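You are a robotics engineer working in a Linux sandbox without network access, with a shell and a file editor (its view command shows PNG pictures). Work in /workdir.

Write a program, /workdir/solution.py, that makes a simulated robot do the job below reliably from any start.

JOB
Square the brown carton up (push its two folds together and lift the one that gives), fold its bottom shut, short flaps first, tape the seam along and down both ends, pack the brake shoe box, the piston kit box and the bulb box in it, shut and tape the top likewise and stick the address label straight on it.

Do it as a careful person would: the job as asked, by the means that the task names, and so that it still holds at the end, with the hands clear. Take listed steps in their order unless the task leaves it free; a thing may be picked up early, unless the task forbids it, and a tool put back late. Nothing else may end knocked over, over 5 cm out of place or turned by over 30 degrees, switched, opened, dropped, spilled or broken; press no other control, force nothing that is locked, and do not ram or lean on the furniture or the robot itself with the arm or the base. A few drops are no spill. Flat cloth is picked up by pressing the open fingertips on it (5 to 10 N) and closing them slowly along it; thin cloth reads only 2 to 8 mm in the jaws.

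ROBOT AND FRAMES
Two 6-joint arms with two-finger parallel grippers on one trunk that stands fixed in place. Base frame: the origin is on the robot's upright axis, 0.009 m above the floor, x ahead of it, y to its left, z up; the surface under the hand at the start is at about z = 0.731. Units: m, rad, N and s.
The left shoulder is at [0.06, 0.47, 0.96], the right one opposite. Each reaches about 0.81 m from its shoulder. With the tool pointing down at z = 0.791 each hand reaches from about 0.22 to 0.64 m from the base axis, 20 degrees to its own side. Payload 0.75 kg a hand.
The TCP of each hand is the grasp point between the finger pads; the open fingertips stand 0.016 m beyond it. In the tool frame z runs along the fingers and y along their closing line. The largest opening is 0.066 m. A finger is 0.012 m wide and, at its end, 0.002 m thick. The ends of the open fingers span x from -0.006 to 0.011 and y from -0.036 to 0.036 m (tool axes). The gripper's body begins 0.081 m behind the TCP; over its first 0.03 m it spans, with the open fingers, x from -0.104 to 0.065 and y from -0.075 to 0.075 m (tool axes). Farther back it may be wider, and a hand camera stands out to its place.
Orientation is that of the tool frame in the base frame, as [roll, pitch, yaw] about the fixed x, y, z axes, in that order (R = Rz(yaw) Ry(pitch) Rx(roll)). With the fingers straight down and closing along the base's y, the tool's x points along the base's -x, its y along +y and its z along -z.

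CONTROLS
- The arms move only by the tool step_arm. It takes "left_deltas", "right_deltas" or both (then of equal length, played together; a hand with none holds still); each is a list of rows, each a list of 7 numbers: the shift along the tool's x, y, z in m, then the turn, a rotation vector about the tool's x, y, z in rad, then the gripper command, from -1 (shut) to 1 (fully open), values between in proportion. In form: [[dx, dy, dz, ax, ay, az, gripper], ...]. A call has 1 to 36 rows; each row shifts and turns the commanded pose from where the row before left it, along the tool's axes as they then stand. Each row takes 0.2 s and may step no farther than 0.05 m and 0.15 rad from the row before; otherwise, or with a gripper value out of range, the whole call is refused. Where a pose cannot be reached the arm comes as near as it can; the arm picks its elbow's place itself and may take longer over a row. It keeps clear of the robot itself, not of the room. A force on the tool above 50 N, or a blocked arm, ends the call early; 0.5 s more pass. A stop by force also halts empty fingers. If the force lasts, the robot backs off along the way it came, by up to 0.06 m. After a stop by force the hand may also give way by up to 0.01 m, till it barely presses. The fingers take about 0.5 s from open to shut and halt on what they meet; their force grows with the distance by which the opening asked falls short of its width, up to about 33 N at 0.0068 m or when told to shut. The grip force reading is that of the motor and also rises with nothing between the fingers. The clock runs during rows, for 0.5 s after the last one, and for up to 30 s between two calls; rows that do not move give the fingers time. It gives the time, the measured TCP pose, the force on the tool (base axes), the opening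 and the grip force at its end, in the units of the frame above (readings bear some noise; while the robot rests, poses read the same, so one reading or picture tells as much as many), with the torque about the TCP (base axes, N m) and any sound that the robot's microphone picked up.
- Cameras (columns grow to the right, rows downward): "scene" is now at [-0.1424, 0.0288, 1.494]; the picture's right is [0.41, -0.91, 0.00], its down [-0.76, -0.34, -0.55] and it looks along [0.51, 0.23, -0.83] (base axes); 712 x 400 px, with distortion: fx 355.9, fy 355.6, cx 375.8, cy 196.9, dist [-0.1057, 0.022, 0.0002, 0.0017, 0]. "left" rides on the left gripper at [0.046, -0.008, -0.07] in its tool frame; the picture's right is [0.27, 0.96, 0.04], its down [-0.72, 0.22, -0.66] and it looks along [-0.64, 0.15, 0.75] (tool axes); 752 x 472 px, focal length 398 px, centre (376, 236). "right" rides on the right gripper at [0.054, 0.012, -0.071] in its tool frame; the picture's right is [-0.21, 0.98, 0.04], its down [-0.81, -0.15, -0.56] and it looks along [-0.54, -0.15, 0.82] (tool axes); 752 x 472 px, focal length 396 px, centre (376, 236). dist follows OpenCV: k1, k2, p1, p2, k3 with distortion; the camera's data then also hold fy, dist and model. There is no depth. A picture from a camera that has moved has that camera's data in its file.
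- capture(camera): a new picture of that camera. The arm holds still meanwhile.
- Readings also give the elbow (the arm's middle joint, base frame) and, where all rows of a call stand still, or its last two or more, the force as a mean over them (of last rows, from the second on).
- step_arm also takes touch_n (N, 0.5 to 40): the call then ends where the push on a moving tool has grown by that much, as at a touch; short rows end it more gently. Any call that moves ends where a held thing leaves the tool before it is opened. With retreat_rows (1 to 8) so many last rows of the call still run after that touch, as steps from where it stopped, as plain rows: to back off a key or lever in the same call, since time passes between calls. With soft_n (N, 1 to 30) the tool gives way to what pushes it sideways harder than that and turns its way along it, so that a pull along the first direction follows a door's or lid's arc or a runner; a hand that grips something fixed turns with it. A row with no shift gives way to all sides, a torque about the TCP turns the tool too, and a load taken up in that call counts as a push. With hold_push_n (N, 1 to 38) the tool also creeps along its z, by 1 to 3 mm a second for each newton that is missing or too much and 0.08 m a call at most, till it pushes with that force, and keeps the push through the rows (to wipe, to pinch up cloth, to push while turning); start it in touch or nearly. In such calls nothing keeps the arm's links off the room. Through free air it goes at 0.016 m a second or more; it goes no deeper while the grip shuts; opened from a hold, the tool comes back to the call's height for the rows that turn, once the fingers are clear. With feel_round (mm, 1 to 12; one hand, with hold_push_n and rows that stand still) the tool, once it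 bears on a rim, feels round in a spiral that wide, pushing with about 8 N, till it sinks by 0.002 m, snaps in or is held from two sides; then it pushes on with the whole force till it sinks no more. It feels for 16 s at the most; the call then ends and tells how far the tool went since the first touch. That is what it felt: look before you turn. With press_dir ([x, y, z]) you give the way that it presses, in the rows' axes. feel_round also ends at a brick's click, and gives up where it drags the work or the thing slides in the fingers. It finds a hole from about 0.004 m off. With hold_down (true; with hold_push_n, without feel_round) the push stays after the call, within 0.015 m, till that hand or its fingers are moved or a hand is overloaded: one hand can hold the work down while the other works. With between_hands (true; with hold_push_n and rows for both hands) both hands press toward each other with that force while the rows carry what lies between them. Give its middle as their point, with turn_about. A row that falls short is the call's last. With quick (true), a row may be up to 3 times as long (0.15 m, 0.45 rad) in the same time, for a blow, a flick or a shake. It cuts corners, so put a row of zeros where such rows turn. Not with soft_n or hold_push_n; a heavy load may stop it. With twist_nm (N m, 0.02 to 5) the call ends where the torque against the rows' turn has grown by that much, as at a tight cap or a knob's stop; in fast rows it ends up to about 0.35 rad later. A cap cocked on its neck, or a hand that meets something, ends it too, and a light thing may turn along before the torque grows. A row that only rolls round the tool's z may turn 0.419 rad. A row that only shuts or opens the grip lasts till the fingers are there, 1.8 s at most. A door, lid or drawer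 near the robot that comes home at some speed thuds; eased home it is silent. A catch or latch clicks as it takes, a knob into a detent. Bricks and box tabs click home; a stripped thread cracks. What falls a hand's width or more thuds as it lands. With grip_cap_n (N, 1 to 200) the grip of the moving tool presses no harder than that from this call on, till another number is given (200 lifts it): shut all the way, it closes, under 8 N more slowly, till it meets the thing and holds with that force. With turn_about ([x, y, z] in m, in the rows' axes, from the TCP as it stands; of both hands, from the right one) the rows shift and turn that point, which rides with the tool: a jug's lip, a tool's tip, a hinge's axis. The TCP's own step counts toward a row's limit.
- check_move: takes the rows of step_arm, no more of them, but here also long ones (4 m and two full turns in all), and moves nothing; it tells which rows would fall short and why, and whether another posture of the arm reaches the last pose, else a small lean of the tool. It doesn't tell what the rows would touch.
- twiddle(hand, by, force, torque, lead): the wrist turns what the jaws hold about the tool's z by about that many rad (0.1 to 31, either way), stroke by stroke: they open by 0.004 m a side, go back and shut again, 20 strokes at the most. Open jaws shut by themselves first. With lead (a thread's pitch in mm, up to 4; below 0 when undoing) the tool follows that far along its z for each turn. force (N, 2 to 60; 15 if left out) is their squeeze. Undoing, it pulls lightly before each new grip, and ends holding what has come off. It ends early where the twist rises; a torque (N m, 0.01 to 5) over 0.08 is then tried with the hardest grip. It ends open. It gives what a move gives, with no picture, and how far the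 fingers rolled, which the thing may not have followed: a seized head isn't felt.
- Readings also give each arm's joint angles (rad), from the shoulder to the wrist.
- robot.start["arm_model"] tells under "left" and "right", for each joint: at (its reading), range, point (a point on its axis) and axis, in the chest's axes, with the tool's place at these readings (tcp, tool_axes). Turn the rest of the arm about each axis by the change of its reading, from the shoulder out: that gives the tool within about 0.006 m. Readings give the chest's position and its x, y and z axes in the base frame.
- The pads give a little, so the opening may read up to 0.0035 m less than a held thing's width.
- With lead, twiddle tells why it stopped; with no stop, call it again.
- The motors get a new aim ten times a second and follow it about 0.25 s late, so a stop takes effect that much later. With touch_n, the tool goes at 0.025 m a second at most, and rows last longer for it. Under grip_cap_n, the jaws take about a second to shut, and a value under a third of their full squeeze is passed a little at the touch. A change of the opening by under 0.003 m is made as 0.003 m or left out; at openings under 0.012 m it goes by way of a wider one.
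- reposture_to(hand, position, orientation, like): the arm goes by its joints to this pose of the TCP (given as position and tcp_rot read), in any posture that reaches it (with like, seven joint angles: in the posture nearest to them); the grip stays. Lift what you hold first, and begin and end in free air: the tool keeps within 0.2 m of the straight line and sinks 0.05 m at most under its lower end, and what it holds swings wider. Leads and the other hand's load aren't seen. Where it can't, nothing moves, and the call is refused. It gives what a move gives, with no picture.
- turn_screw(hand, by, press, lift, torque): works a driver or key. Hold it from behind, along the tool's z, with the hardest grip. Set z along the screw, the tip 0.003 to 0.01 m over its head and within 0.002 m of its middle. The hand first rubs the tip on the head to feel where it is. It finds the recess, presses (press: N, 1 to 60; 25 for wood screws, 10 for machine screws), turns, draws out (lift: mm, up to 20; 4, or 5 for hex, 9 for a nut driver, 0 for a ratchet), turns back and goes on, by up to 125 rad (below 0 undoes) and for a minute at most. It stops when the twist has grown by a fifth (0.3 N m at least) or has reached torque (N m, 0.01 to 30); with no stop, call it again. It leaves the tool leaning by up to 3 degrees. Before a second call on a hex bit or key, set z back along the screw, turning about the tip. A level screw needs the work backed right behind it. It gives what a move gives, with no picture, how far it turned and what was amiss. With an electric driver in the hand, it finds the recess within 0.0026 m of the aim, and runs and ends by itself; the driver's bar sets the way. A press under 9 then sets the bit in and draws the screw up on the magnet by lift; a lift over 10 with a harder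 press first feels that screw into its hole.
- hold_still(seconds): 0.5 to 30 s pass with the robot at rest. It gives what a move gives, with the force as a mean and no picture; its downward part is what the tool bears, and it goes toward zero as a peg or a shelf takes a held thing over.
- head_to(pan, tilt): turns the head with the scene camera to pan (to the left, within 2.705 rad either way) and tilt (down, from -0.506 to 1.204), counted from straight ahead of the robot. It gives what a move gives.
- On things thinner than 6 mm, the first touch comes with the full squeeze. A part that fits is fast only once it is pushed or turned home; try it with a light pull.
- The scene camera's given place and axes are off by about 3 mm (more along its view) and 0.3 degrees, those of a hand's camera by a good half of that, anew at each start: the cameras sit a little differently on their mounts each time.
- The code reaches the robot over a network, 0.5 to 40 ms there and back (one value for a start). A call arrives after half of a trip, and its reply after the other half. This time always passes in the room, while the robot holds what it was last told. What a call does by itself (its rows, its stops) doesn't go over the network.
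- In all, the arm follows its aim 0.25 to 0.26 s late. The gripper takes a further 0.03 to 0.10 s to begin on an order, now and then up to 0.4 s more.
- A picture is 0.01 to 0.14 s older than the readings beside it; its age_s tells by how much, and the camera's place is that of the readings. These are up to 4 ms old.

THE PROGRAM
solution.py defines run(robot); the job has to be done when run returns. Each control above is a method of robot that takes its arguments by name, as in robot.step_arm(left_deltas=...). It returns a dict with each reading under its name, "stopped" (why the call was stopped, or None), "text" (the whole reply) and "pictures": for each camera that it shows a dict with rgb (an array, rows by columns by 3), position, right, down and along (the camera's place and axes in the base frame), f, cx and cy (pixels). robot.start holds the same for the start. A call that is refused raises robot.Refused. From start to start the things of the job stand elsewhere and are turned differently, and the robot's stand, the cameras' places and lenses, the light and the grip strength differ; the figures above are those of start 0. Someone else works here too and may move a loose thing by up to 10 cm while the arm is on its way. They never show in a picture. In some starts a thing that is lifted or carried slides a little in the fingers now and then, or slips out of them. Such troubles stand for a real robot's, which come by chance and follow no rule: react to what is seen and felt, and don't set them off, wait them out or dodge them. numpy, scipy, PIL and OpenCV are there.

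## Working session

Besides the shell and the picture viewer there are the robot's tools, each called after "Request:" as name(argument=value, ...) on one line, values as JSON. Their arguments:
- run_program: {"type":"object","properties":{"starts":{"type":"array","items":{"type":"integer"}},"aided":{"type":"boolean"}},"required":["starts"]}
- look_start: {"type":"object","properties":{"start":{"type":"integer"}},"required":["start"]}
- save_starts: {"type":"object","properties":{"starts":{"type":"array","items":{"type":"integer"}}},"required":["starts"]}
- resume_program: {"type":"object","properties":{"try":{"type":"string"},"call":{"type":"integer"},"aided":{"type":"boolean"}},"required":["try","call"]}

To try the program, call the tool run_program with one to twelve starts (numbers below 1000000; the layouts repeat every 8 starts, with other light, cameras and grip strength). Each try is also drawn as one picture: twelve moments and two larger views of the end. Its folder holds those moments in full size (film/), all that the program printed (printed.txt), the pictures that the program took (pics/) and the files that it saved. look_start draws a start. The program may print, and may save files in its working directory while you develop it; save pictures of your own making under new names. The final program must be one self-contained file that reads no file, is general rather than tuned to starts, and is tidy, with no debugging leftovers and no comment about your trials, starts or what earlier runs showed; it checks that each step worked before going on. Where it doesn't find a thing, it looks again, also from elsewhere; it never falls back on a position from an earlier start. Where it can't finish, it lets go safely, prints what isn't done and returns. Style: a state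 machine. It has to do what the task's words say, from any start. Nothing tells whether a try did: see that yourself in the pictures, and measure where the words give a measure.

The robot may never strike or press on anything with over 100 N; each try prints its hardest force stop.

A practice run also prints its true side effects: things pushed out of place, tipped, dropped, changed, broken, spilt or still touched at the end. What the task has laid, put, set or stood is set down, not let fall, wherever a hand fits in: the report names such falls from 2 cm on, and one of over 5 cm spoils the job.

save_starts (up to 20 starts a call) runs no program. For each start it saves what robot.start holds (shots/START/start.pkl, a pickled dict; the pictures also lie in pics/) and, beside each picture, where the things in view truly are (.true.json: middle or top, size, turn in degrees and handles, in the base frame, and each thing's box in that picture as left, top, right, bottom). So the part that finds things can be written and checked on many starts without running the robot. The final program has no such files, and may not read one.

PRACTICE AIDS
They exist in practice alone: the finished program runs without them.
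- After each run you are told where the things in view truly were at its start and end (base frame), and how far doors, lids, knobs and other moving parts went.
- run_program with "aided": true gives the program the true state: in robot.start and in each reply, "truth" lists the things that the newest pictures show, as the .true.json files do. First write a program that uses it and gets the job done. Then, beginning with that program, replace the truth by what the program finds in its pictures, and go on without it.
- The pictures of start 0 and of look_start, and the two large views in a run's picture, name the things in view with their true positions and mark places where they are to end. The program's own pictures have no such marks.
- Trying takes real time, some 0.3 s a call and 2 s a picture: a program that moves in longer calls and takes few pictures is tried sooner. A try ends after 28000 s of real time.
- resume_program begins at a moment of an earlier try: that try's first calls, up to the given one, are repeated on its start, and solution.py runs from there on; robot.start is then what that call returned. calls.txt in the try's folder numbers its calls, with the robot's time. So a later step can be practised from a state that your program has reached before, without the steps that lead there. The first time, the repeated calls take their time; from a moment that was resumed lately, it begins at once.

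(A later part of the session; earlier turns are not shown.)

```bash
cd /workdir && ls && wc -l p/*.py
```

```text
L
LB
LD
LG
LL
LS
LT
__pycache__
ed.py
exp
mk
mk2
old
p
pics
runs
shots
solution.py
src
start0
t
  329 p/a_geom.py
  215 p/b_things.py
  334 p/c_eyes.py
  848 p/d_job.py
   63 p/z_dev.py
 1789 total
```

```bash
cd /workdir && sed -n 1,520p p/d_job.py
```

```text
# ---------------------------------------------------------------- the job

PARK = {hand: Pose(vec(0.33, -0.35 * SIDE[hand], 1.12), axes(-Z, -X)) for hand in HANDS}
VIEWPOINTS = ((0, 55, 0, 0.36), (-35, 55, 10, 0.3), (-30, 65, 80, 0.3), (0, 75, 130, 0.3), (20, 60, 60, 0.22), (35, 55, -10, 0.3),
              (30, 65, -80, 0.3), (0, 75, -130, 0.3), (-20, 60, -60, 0.22))
STAND_PLACE = ((0.395, 0.021), (-0.115, 0.03), (rad(-59), 0.05))
FOLDING_DRIFT = vec(0.002, -0.005, 0, rad(3))
WORK_PLACE = ((0.4, 0.018), (-0.12, 0.03), (rad(-59), 0.03))
REST_PLACE = ((0.38, 0.05), (-0.08, 0.08), (rad(-75), 0.2))
PACK_PLACE = ((0.35, 0.05), (-0.04, 0.06), (rad(-90), 0.17))
FOLD_SPANS = ((0, 0.053), (0.01, 0.036), (-0.01, 0.036), (0.018, 0.02), (-0.018, 0.02))
SHIFTING = (0, 13, 13, 0.033), (0, 13, 13, 0)
GUN_ALOFT, GUN_HANGING = rad([0, 0, 70, 0, 110]), rad([4, 8, 65, 90, 12, -100])
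CREASED = (48, 87, 40, 87)
SQUEEZE, CROSSING, MOST_DROOP_DEG, ROLLER_DRIFT = 13, 0.23, 50, 0.005
GUN_SPARE = 0.088  # with less reach to spare, the shoulder cannot lift the tape gun
STEPS = ('square the carton up', 'shut and tape the bottom', 'pack the boxes', 'shut and tape the top', 'stick the label on')
SHUTTING = ('true_up', 'fold_short', 'fold_far', 'fold_near', 'hold_flaps', 'take_gun', 'right_gun', 'tape', 'check_tape')
STEP_BACK = {**dict.fromkeys(SHUTTING, 'check_place'), 'square': 'check_square', 'lift_gun': 'check_tape', 'put_gun': 'check_tape',
             'fetch_box': 'pick_box', 'place_box': 'pick_box', 'lay_label': 'find_label', 'check_label': 'find_label'}


def clamp(middle, yaw, roll_deg, dips_deg, clearance, gap=0.043):
    """Both hands' fingertips on the end walls; they hold only while the dips stay under about 16 degrees."""
    along = level(yaw)
    up, poses = turn(along, rad(roll_deg)) @ Z, {}
    for hand, dip in zip(HANDS, rad(dips_deg)):
        inward = -SIDE[hand] * along
        spot = middle - inward * (LENGTH / 2 + CARD + clearance + 0.006 * abs(sin(dip)))
        poses[hand] = fingertips(spot, axes(inward * cos(dip) - up * sin(dip), -up), gap)
    return poses


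def pinch(carton, hand, side, angle_deg, gap=None):
    """The hand at its own end of a long flap that stands at that angle."""
    flap = carton.flap(side, rad(angle_deg))
    inward = -SIDE[hand] * carton.R[:, 0]
    R = axes(inward * cos(rad(22)) - flap.R[:, 2] * sin(rad(22)), -flap.R[:, 2])
    return fingertips(flap.at(0, 0, 0.048) - inward * (LENGTH / 2 - 0.022), R, gap)


def on_edge(flap, R):
    """The shut hand with the back of its lower finger on a flap's edge."""
    return Pose(flap.at(0, -CARD / 2, FLAP) + R @ vec(0.007, 0.0065 * np.sign(R[2, 1]), -0.003), R, 0)


def on_near_flap(carton, angle_deg, off=0.0):
    R = axes(dipped(carton.R[:, 1], 45 + angle_deg / 7), -carton.R[:, 0])
    return fingertips(carton.flap(NEAR, rad(angle_deg)).at(0.026, -CARD / 2 - off, 0.056), R, 0)


def on_far_flap(carton, angle_deg, off=0.0, gap=0.0, lean_deg=14):
    """The left hand's far finger on the far flap; as the jaws open, the other one passes over the seam."""
    u, flap = carton.R[:, 0], carton.flap(FAR, rad(angle_deg))
    return fingertips(flap.at(0.05, -CARD / 2 - off, 0.049), turn(u, rad(-lean_deg)) @ axes(dipped(u, 62), -Z), gap, x=0.009, y=gap / 2 + 0.001)


def gun_grip(gun, gap=None, hold=GUN_PICK):
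    """The right hand on the handle, a little askew if the wrist could not turn far enough otherwise."""
    grip = Pose(gun.p, gun.R) @ hold
    return roomiest('right', [Pose(grip.p, turn(Z, skew) @ grip.R, gap) for skew in rad([0, 4, -4, 8, -8])], [])


def gun_raised(gun, share, hold):
    """The way up from the table: an arc about the gun's head, which may stay down as it swivels in the jaws, then straight on."""
    angle, arm = min(1.6 * share ** 2, rad(MOST_DROOP_DEG)), GUN_ROLLER[0] - GUN_PIVOT[0]
    return gun_grip(gun, None, hold).moved(arm * (gun.R[:, 0] * (1 - cos(angle)) + Z * (sin(angle) + 1.6 * share ** 2 - angle)))


def gun_at(lid, along, height, lean_deg):
    """The gun's pose for a place of the roller, leaning the way it travels. At steep leans it also tilts, to keep the wrist off the deck."""
    lid = lid @ nudge(vec(0, 0, 0, -rad(np.interp(lean_deg, [50, 70], [0, 6])), 0, 0), -Z * 0.035)
    R = lid.R @ turn(Y, -rad(lean_deg)) @ np.column_stack([-Z, X, -Y])
    return Pose(lid.at(along, 0, height) - R @ GUN_ROLLER, R)


def gun_beside(carton, droop, off=0.0, up=0.0):
    """The right hand with the gun's side against the carton's right end, if the gun droops by that share of the most it can."""
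    wall = Pose(carton.at(LENGTH / 2 + CARD + GUN_THICKNESS / 2 + off, -0.04, 0), turn(Z, rad(84)) @ carton.R)
    return gun_at(wall, 0, up, 10) @ swivel(-rad(MOST_DROOP_DEG + 15) * droop) @ GUN_GRIP


def steepest_lean(lid, height):
    """The farther the handle leans at the left end, the less the roller's push pries the jaws open."""
    def margin(lean_deg):
        pose = gun_at(lid, -LENGTH / 2 - CARD - ROLLER_RADIUS, height, lean_deg) @ GUN_GRIP
        return min(0.005, room('right', pose, []), spare_reach('right', pose) - GUN_SPARE)
    return max(range(78, 58, -2), key=margin)


def steady(lid, up):
    """The left hand on the lid's far corner, out of the gun's way."""
    away = lid.R @ level(rad(124))
    return fingertips(lid.at(-0.085, 0.06, up), axes(dipped(-away, 55), np.cross(Z, away)), 0)


def on_label(lid, along, up=0.0):
    return fingertips(lid.at(along, 0, up), axes(dipped(-lid.R[:, 0], 64), -Z), 0.04, x=0.009)


def viewing(hand, target, aside_deg, dip_deg, roll_deg, away):
    """The hand pose from which its camera sees a target above the fingers."""
    sight = dipped(level(heading(target - SHOULDER[hand]) + SIDE[hand] * rad(aside_deg)), dip_deg)
    R = turn(sight, SIDE[hand] * rad(roll_deg)) @ axes(sight, -Z) @ turn(Y, rad(28))
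    return Pose(target - sight * away - R @ vec(0.05, 0, -0.07), R, WIDE)


def box_grip(box, way, lean_deg, from_end, bite, dip_deg):
    """The left hand across a box, dipped along it one way or the other and leaning toward the robot."""
    (length, width, height), along = box.size, box.R[:, 0] * way * np.sign(box.R[:, 0] @ level(rad(-80)))
    lean = rad(lean_deg) * np.sign(np.cross(Z, along) @ (box.p - SHOULDER['left']))
    jut = (bite + width / 2 * abs(sin(lean))) * np.tan(lean)
    top = Pose(box.p + along * (length / 2 - from_end) + Z * height, turn(along, lean))
    gap = width * cos(lean) + abs(jut) + 0.016
    return top @ fingertips(-Z * bite - np.cross(Z, along) * jut / 2, axes(dipped(along, dip_deg), -along), min(gap, WIDE), x=0)


def box_slot(carton, slot, box, height):
    """The left hand with a box at a height over its place: slots 1 and -1 are at the carton's ends, 0 between them."""
    w, (from_end, bite, dip_deg) = carton.R[:, 1], box.hold
    lean, aside, across = mix((rad(12), -0.03, 0.012), (rad(18) * slot, 0.059 * slot, 0.069 - from_end), np.interp(height, [0.075, CROSSING], [1, 0]))
    spot = carton.at(aside, across, 0.009 - HEIGHT / 2 + height + box.size[2] - bite + abs(sin(lean)) * box.size[1] / 2)
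    return fingertips(spot, turn(w, -lean) @ axes(dipped(w, dip_deg), -w), x=0)


class Job:
    """A state machine: each state is a method that does one step, checks it and names the next state."""

    def __init__(self, robot):
        self.arms = Arms(robot)
        self.eyes = Eyes(robot, self.arms)
        self.state = 'survey'
        self.upright = False
        self.table = self.carton = self.gun = self.label = None
        self.boxes, self.other_stances, self.fold_height = [], [], 0.0028
        self.gun_place = self.taken_at = self.set_at = None
        self.failed, self.troubles, self.steps_done = None, Counter(), 0

    def run(self):
        while self.state != 'done':
            checkpoint(self)  #D
            try:
                self.state = getattr(self, self.state)()
            except (Trouble, self.arms.robot.Refused) as trouble:
                print(f'{self.state}: {trouble}')
                note(f'TROUBLE {trouble}')  #D
                self.troubles[self.state] += 1
                self.failed = self.failed if self.state == 'recover' else self.state
                self.state = 'recover' if self.troubles['recover'] < 4 else 'give_up'
        checkpoint(self)  #D

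    def recover(self):
        """Frees and parks the hands, and goes back far enough to try the failed step again."""
        arms, clear = self.arms, PARK['left'].p[2] - 0.08
        has_gun = arms.gap['right'] == 0 and arms.width('right') > 0.015
        if self.failed in ('fold_far', 'fold_near'):
            arms.jaws('left', 0.03)
        if has_gun and self.failed in ('tape', 'lift_gun') and self.held_gun().R[1, 2] < -0.95:
            self.lift_gun()
        for hand, laden in (('right', has_gun), ('left', self.taken_at)):
            arms.withdraw(hand, 0 if laden else 0.04, clear + 0.08 * bool(laden))
            if not laden:
                arms.swing(**{hand: arms.aim[hand] * (0.3, 1, 1, 1, 1, 1)})
        if has_gun:
            self.put_gun()
        arms.swing(**PARK)
        if self.failed not in ('lay_label', 'rub_label', 'check_label'):
            self.let_go()
        return STEP_BACK.get(self.failed, self.failed) if self.troubles[self.failed] < 5 else 'give_up'

    def let_go(self):
        """Puts what the left hand holds back where it was taken, and opens the hand."""
        arms, grip, self.taken_at = self.arms, self.taken_at, None
        if grip and arms.gap['left'] == 0 and (arms.width('left') > 0.02 or not self.boxes):
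            grip = replace(grip, gap=None)
            arms.swing(left=grip.back(0.05).moved(Z * 0.06))
            arms.line(0.008, left=grip)
            arms.jaws('left', arms.width('left') + 0.014)
            arms.line(left=grip.back(0.09))
            arms.swing(left=PARK['left'])
        arms.jaws('left', WIDE)

    def give_up(self):
        with suppress(Trouble, self.arms.robot.Refused):
            self.let_go()
        print('Not done: ' + '; '.join(STEPS[self.steps_done:]))
        return 'done'

    def look(self):
        self.carton = self.eyes.follow(self.carton, *self.other_stances)
        return self.carton

    def inspect(self, hand, thing, away=0.24):
        """Looks at a thing closely with a hand's camera."""
        poses = [viewing(hand, thing.p, 0, dip_deg, 0, away) for dip_deg in (70, 60, 50, 40, 33)]
        self.arms.swing(**{hand: roomiest(hand, poses, self.blocks() + self.carton.blocks(), 0.02)})
        return self.eyes.follow(thing, camera=hand)

    def rests_on(self, hand, pose):
        miss = self.arms.pose(hand).p - pose.p
        return abs(miss[2]) < 0.006 and norm(miss) < 0.02

    def held_gun(self):
        """The gun in the right hand, in the frame of the carton's lid."""
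        return self.carton.lid().inverse() @ self.arms.pose('right') @ GUN_GRIP.inverse()

    def label_lies(self, within, within_deg):
        lid, view = self.look().lid(), self.eyes.view()
        label, share = refine(view, search(view, LaidLabel(lid.p, lid.R), range(-9, 10, 3), 0.04))
        log('  laid', I_(1000 * (label.p - lid.p)), deg(heading(lid.R.T @ label.R[:, 0])), share)  #D
        return share > label.likeness and label.near(lid, within, within_deg)

    def blocks(self, but=None):
        return [block for thing in (self.gun, self.label, *self.boxes) if thing is not but for block in thing.blocks()]

    def survey(self):
        arms, eyes = self.arms, self.eyes
        eyes.face(attempt=self.troubles['survey'])
        for hand in HANDS:
            arms.take_up(hand)
        arms.swing(**PARK)
        views = [eyes.view()]
        carton = eyes.find_carton(views[0])
        for hand in HANDS:
            for viewpoint in VIEWPOINTS:
                pose = viewing(hand, carton.at(SIDE[hand] * 0.06, 0, 0), *viewpoint)
                if spare_reach(hand, pose) > 0.02 and joint_room(best_posture(hand, [pose])) > 0.1:
                    arms.swing(**{hand: pose})
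                    views.append(eyes.view(hand))
            arms.swing(**{hand: PARK[hand]})
        views.append(eyes.view())
        self.carton, shares = eyes.calibrate(views, carton)
        log('shares', I_(np.array(shares) * 100))  #D
        require(min(shares[0], shares[-1], np.median(shares)) > 0.55, 'the pictures of the flat carton do not agree')
        eyes.face()
        self.table, self.gun, self.label, self.boxes = eyes.find_rest(self.carton)
        return 'square'

    def square(self):
        """Pushes the folds together, lifts the right one and takes it well past upright, since the card springs back."""
        arms, carton, blocks = self.arms, self.look(), self.blocks()
        u, foot = carton.R[:, 0], carton.wall(NEAR).at(0, -CARD / 2, 0)
        start = 2.7 if carton.shape[0] < rad(10) else deg(carton.shape[0])
        sliding = max(28, start), 78

        def at_fold(hand, along, height, tilt_deg, aside, gap):
            outward = SIDE[hand] * u
            spot = foot + outward * LENGTH / 2 + u * along + np.cross(Z, u) * aside + Z * height
            return fingertips(spot, axes(dipped(-outward, 90 - tilt_deg), outward), gap, x=-0.004)

        spans = {hand: max(FOLD_SPANS, key=lambda span: min(0.003, room(hand, at_fold(hand, along, 0.008, 22, *span), blocks)))
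                 for hand, along in zip(HANDS, (-0.005, WIDTH + 0.005))}
        first_tilt = max(range(18, 33, 2), key=lambda tilt_deg: min(0.018, spare_reach('left', at_fold('left', 0, 0, tilt_deg, *spans['left']))))

        def left(angle_deg, slide, off=0.0, up=0.0):
            along, height = np.interp(angle_deg, sliding, [-0.005, slide]), np.interp(angle_deg, [18, 28, 50, 100], [0.003, 0.01, 0.017, 0.022])
            return at_fold('left', along - off, height + up, np.interp(angle_deg, [18, 40, 65, 102], [first_tilt, max(30, first_tilt), 37, 57]), *spans['left'])

        def right(angle_deg, slide, off=0.0, up=0.0):
            along, height = WIDTH * level(rad(angle_deg))[:2] + 0.002 * level(rad(angle_deg / 2))[:2]
            along += np.interp(angle_deg, sliding, [-0.008, slide])
            tilt_deg = np.interp(angle_deg, [60, 90, 105, 135], [25, 10, 0, -12]) - np.interp(off, [0, 0.011], [0, 5])
            return at_fold('right', along + off, np.interp(angle_deg, [10, 40], [self.fold_height, CARD]) + height + up, tilt_deg, *spans['right'])

        def margin(slide):
            return min(0.005, room('left', left(78, slide), []), room('left', left(102, slide, 0.012), blocks), room('right', right(135, slide), []))

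        slide = max([*np.arange(0.06, 0.151, 0.01), 0.04, 0.02, 0], key=margin)
        log(spans, slide, first_tilt)  #D

        def opened(angle_deg, share=1.0, hands=HANDS, behind=0.0):
            angle = rad(angle_deg)
            push = share * np.interp(angle_deg, [12, 24, 50], [20, 10, 7])
            force = -u * (push * cos(angle) + 1.5 * sin(angle)) - Z * push * sin(angle)
            brace = -u * (force @ u) - Z * np.interp(angle_deg, [15, 26], [5 + 6 * share, 0])
            poses = {'left': (left(angle_deg, slide), brace), 'right': (right(angle_deg, slide - behind), force)}
            return {hand: arms.pressing(hand, *poses[hand]) for hand in hands}

        arms.swing(left=[left(start, 0, 0, 0.08), left(102, slide)], right=right(start, 0, 0.011, 0.07))
        self.eyes.confirm(carton)
        arms.line(0.01, left(start, 0), right(start, 0, 0.011), rest=2)
        arms.line(0.005, **opened(start, 0, ['left']))
        self.other_stances = [carton.varied(vec(*u * slide, 0, angle - carton.shape[0], 0, 0, 0, 0, 0)) for angle in rad([25, 50, 83])]
        up = 0
        for off in (0.008, 0.005, 0.002, -0.001, -0.003):
            up += 0.6 * (right(start, 0).p - arms.pose('right').p)[2]
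            arms.line(0.005, right=right(start, 0, off, up))
        arms.sweep(lambda s: opened(start, s), 10)
        for angle_deg in (start + 12, start + 24):
            arms.sweep(lambda s: opened(angle_deg - 12 * (1 - s)), 7)
            given = (arms.pose('left').p - left(angle_deg, slide).p - arms.pose('right').p + right(angle_deg, slide).p) @ u
            log('  given', round(given, 4))  #D
            if not -0.0045 < given < 0.011:
                self.fold_height -= 0.001 * np.sign(given)
                raise Trouble('the fingers have slipped off a fold' if given > 0 else 'the carton has come up flat')
        arms.sweep(lambda s: opened(np.interp(s, [0, 1], [start + 24, 80])), 25)
        note('80')  #D
        behind = (left(80, slide).p - arms.pose('left').p) @ u
        arms.sweep(lambda s: opened(80 + 22 * s, behind=behind * s), 12)
        note('102', 'scene', behind)  #D
        arms.line(0.004, left(102, slide, 0.012))
        note('off')  #D
        arms.line(0.01, left(102, slide, 0.03, 0.06))
        arms.line(0.025, left(40, slide, 0.17, 0.2))
        note('gone')  #D
        arms.sweep(lambda s: opened(102 + 34 * s, hands=['right'], behind=behind), 16)
        note('136')  #D
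        arms.sweep(lambda s: {'right': right(136 - 30 * s, slide - behind, 0, 0.035 * s)}, 14, rest=4)
        arms.line(0.025, right=right(60, slide, 0, 0.12))
        arms.swing(**PARK)
        require(self.look().shape[0] > rad(60), 'the carton has sprung back')
        return 'check_square'

    def check_square(self):
        if self.look().shape[0] < rad(60):
            return 'square'
        self.steps_done, self.other_stances = 1, []
        return 'stand'

    def stand(self):
        self.carry(STAND_PLACE, (0, 13, 13, 0.033), (-90, -8, -13, 0.012), self.work_needs)
        return 'true_up'

    def true_up(self):
        """Squeezes the ends square, as the short flaps jam in a tube that is a few degrees out."""
        arms, carton = self.arms, self.look()

        def hands(clearance, up=0.0):
            poses = clamp(carton.at(0, 0, 0.01 + up), heading(carton.R[:, 0]), 0, (10, 10), clearance, WIDE)
            return {hand: replace(pose, R=turn(Z, rad(2)) @ pose.R) for hand, pose in poses.items()}

        arms.swing(**hands(0.04, 0.1))
        arms.line(**hands(0.015))
        arms.line(0.003, **hands(0))
        arms.line(0.003, **{hand: arms.pressing(hand, pose, -SIDE[hand] * carton.R[:, 0] * 8) for hand, pose in hands(0).items()}, rest=3)
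        note('true')  #D
        arms.line(0.003, **hands(0))
        arms.line(0.005, **hands(0.02))
        arms.line(**hands(0.04, 0.1))
        arms.swing(**PARK)
        self.carton = replace(carton, shape=vec(np.pi / 2, *carton.shape[1:]))
        return 'fold_short'

    def work_needs(self, carton):
        carton = carton if self.upright else carton.varied(FOLDING_DRIFT)
        holding = [steady(carton.lid(), 0.03), on_far_flap(carton, 90, 0, 0.052, 0)]
        turning = [] if self.upright else [clamp(carton.at(0, -0.035, 0.015), heading(carton.R[:, 0]), 75, (12, 12), 0.015)['left']]
        taping = gun_at(carton.lid(), -0.125, -0.025, 72).moved(Y * (GUN_SPARE - 0.015)) @ GUN_GRIP
        return [('left', pose) for pose in holding + turning] + [('right', taping), ('right', gun_beside(carton, 1, 0.055, 0.03))]

    def free_place(self, carton, place, needs):
        """The carton set down as near to a place as leaves room for it and for the hands' poses that needs() lists."""
        blocks = self.blocks()
        wish, play = np.array(place).T
        foot = np.min(carton.corners()[:, 2])
        carton = carton.varied(vec(*wish[:2] - carton.p[:2], self.table.p[2] - foot, wish[2] - heading(carton.R[:, 0])))

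        def merit(change):
            moved = carton.varied(change)
            hull, = moved.blocks()
            margins = [min(distance(hull, block), distance(block, hull)) - 0.02 * (place is PACK_PLACE) for block in blocks]
            margins.append((moved.p - self.table.p) @ self.table.R[:, 0] - 0.025)
            margins += [room(hand, pose, blocks) for hand, pose in needs(moved)]
            return -np.sum(np.exp(np.array(margins) / -0.006)) - 50 * norm(change * (1, 1, 1, 0.15)) ** 2

        steps = np.linspace(-1, 1, 7)
        return carton.varied(max((np.insert(play * (x, y, yaw), 2, 0) for x in steps for y in steps for yaw in steps[::3]), key=merit))

    def carry(self, place, first, last, needs=lambda carton: []):
        """Takes the carton between both hands and sets it down near a place, rolled as the hands roll.

        first and last hold the hands' roll, their two dips and the grip's height over the carton's middle."""
        arms, carton = self.arms, self.look()
        if self.other_stances and carton.R[2] @ self.other_stances[0].R[2] > 0.9:
            first, last = SHIFTING
        quarter = turn(carton.R[:, 0], rad(last[0] - first[0]))
        lever = Z * first[3] + quarter[2] * last[3]
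        corners = carton.corners() - carton.p - lever
        goal = self.free_place(replace(carton, R=quarter @ carton.R), place, lambda moved: [
            *needs(moved), *clamp(moved.at(*carton.R.T @ lever), heading(moved.R[:, 0]), last[0], last[1:3], 0.01).items()])

        def hands(s, clearance, lift=0.0, squeeze=0):
            middle, yaw, roll, *dips = mix(*[(end.at(*carton.R.T @ lever), heading(end.R[:, 0]), *grip[:3])
                                             for end, grip in ((carton, first), (goal, last))], s)
            middle[2] = self.table.p[2] + lift - np.min(corners @ turn(carton.R[:, 0], rad(roll - first[0]))[2])
            poses = clamp(middle, yaw, roll, np.add(dips, np.interp(lift, [0.03, 0.1], [0, 13]) * cos(rad(roll))), clearance)
            return {hand: arms.pressing(hand, pose, squeeze * (Z / 10 - SIDE[hand] * level(yaw))) for hand, pose in poses.items()} if squeeze else poses

        arms.swing(**{hand: [hands(0, 0.04, 0.1)[hand], hands(0.5, 0)[hand], hands(1, 0)[hand]] for hand in HANDS})
        self.eyes.confirm(carton)
        self.other_stances = [goal]
        arms.line(**hands(0, 0.014, 0.04))
        arms.line(**hands(0, 0.012))
        arms.line(0.004, **hands(0, 0))
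        arms.line(0.003, **hands(0, 0, 0, SQUEEZE), rest=2)
        note('squeezed', None)  #D
        arms.line(0.006, **hands(0, 0, 0.022, SQUEEZE))
        note('lifted')  #D
        arms.sweep(lambda s: hands(s, 0, 0.022, SQUEEZE), 24)
        note('moved')  #D
        arms.line(0.005, **hands(1, 0, 0, SQUEEZE))
        arms.line(0.004, **hands(1, 0))
        arms.line(0.005, **hands(1, 0.015, 0.002))
        arms.line(**hands(1, 0.03, 0.14))
        arms.swing(**PARK)
        require(self.look().R[2] @ goal.R[2] > 0.9, 'the carton has not turned over')
        require(self.carton.near(goal, 0.02, 7), 'the carton has not come to its place')
        self.other_stances, self.set_at = [], goal

    def fold_short(self):
        """The fingers' backs bear down on the flaps' edges, since a level push would buckle the tube; the flaps spring back by half."""
        arms, carton = self.arms, self.look()
        u, w = carton.R[:, 0], carton.R[:, 1]

        def push(angle_deg, force=0.0, off=0.0):
            dip_deg, twist_deg, skew_deg = (np.interp(angle_deg, [0, 30, 65, 100, 130], keys)
                                            for keys in ([0, 21, 34, 45, 68], [0, 0, 30, 48, 42], [10, 12, 14, 10, 0]))
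            poses = {}
            for hand, side, inward in (('left', LEFT, turn(Z, -rad(skew_deg)) @ u), ('right', RIGHT, -u)):
                R = axes(dipped(inward, dip_deg), dipped(inward, dip_deg - 90) * np.tan(rad(twist_deg)) - w)
                pose = on_edge(carton.flap(side, rad(angle_deg)), R).moved(Z * off)
                poses[hand] = arms.pressing(hand, pose, dipped(inward, dip_deg + 69) * force)
            return poses

        stops = (0, 30, 65, 100, 122 if self.upright else 130, 60)
        arms.swing(**{hand: [push(angle_deg, 0, 0.05 * (angle_deg == 0))[hand] for angle_deg in stops] for hand in HANDS})
        self.eyes.confirm(carton)
        arms.line(**push(0, 0, 0.012))
        arms.line(0.004, **push(0, 1.5))
        for a, b in zip(stops, stops[1:]):
            arms.sweep(lambda s: push(a + (b - a) * s, 2.5) if b > a else push(a + (b - a) * s, 0, 0.012 * s), 11)
            note(b)  #D
            require(max(norm(arms.lag(hand)) for hand in HANDS) < 0.024, 'a short flap is jammed')
        arms.line(**push(30, 0, 0.06))
        arms.swing(**PARK)
        self.carton = carton.folded(0, 65, 0, 65)
        self.look()  #D
        return 'fold_far'

    def fold_far(self):
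        arms, carton = self.arms, self.look()
        lid, start = carton.lid(), carton.flap_deg(FAR)
        u, w = carton.R[:, 0], carton.R[:, 1]

        def hold(up):
            return fingertips(lid.at(-0.052 - 0.15 * min(up, 0.06), 0.012, up - 0.016), turn(u, rad(14)) @ axes(dipped(-u, 67), -w), WIDE, y=0.035)

        def roll(a, b):
            arms.sweep(lambda s: {'left': pinch(carton, 'left', FAR, a + (b - a) * s)}, 1 + int(abs(b - a) / 4))

        grip = pinch(carton, 'left', FAR, start, 0.04)
        arms.swing(left=[grip.back(0.08).moved(Z * 0.03), grip, pinch(carton, 'left', FAR, 80)], right=hold(0.14))
        arms.line(left=grip.back(0.05))
        arms.line(left=grip, right=hold(0.06 if start < 25 else 0.14))
        require(0.002 < arms.jaws('left', 0, 15) < 0.007, 'the jaws have missed the far flap')
        if start < 25:
            arms.line(0.005, right=hold(0))
        note('held')  #D
        roll(start, 44)
        note('44')  #D
        arms.line(0.01, right=hold(0.14))
        roll(44, 78)
        note('78')  #D
        arms.swing(right=PARK['right'])
        roll(78, 60)
        self.carton = carton.folded(carton.flap_deg(NEAR), 87, 58, 87)
        return 'fold_near'

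    def fold_near(self):
        """A finger's back bears down on the flap's edge, so that the carton neither slides nor tips; then the far flap is let go."""
        arms, carton = self.arms, self.look()
        u, w = carton.R[:, 0], carton.R[:, 1]

        def push(angle_deg, share=0.0, off=0.0):
            R = axes(dipped(w, np.interp(angle_deg, [0, 25, 90], [0, 21, 33])), -u)
            force = w * np.interp(angle_deg, [0, 25], [2, 0]) - Z * np.interp(angle_deg, [20, 45, 90], [7, 5.5, 5])
            return arms.pressing('right', on_edge(carton.flap(NEAR, rad(angle_deg)), R).moved(Z * off), force * share)

        arms.swing(right=[push(0, 0, 0.05), push(45), push(90)])
        arms.line(right=push(0, 0, 0.012))
        arms.line(0.004, right=push(0, 1))
        note('on')  #D
        for a in (0, 45):
            arms.sweep(lambda s: {'right': push(a + 45 * s, 1)}, 14)
            note(a + 45, 'scene', I_(1000 * (arms.pose('right').p - push(a + 45).p) @ carton.R))  #D
            require(norm(arms.pose('right').p - push(a + 45).p) < 0.016, 'the near flap is jammed')
        arms.sweep(lambda s: {'right': push(90 - 45 * s, 0, 0.015 * s)}, 9)
        arms.line(right=push(30, 0, 0.05))
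        held, crease = arms.goal('left'), carton.flap(FAR, 0).p
        arms.sweep(lambda s: {'left': nudge(vec(0, 0, 0, *u * rad(-22 * s)), crease) @ held}, 6)
        arms.jaws('left', 0.03)
        arms.line(left=arms.goal('left').back(0.07))
        arms.line(left=arms.goal('left').moved(Z * 0.06))
        self.carton = carton.folded(*CREASED)
        return 'hold_flaps'

    def hold_flaps(self):
        """Both long flaps are pressed shut at once; the left hand then spreads its fingers over the seam, which frees the right."""
        arms, carton = self.arms, self.look()

        def push(s, force, off=0.0):
            angles = np.interp(s, [0, 0.9], [CREASED[NEAR] - 4, 90]), np.interp(s, [0, 1], [CREASED[FAR] - 4, 90])
            poses = on_near_flap(carton, angles[0], off), on_far_flap(carton, angles[1], off)
            return {hand: arms.pressing(hand, pose, carton.flap(side, rad(angle)).R[:, 1] * force)
                    for hand, side, angle, pose in zip(HANDS[::-1], (NEAR, FAR), angles, poses)}

        arms.swing(**{hand: [push(0, 0, 0.012)[hand].back(0.06), push(1, 0)[hand]] for hand in HANDS})
        arms.line(**push(0, 0, 0.012))
        arms.line(0.005, **push(0, 1))
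        arms.sweep(lambda s: push(s, 1.5 + 3.5 * s), 13)
        arms.line(0.004, right=push(1, 9)['right'])
        note('shut', 'scene', *[I_(1000 * (arms.pose(hand).p - push(1, 0)[hand].p) @ carton.R) for hand in HANDS])  #D
        require(all(self.rests_on(*item) for item in push(1, 0).items()), 'the long flaps have not come down on the short ones')
        self.carton = carton.folded(90, 90, 90, 90)
        require(self.look().near(carton, 0.015, 7), 'the carton has slid away under the hands')
        carton = self.carton
        spread = on_far_flap(carton, 90, 0, 0.052, 0)
        arms.sweep(lambda s: {'left': arms.pressing('left', on_far_flap(carton, 90, 0, spread.gap * s), -Z * 5)}, 8)
        note('open', 'scene', I_(1000 * (arms.pose('left').p - on_far_flap(carton, 90, 0, 0.052).p) @ carton.R))  #D
        arms.line(0.004, left=arms.pressing('left', spread, -Z * 14))
```

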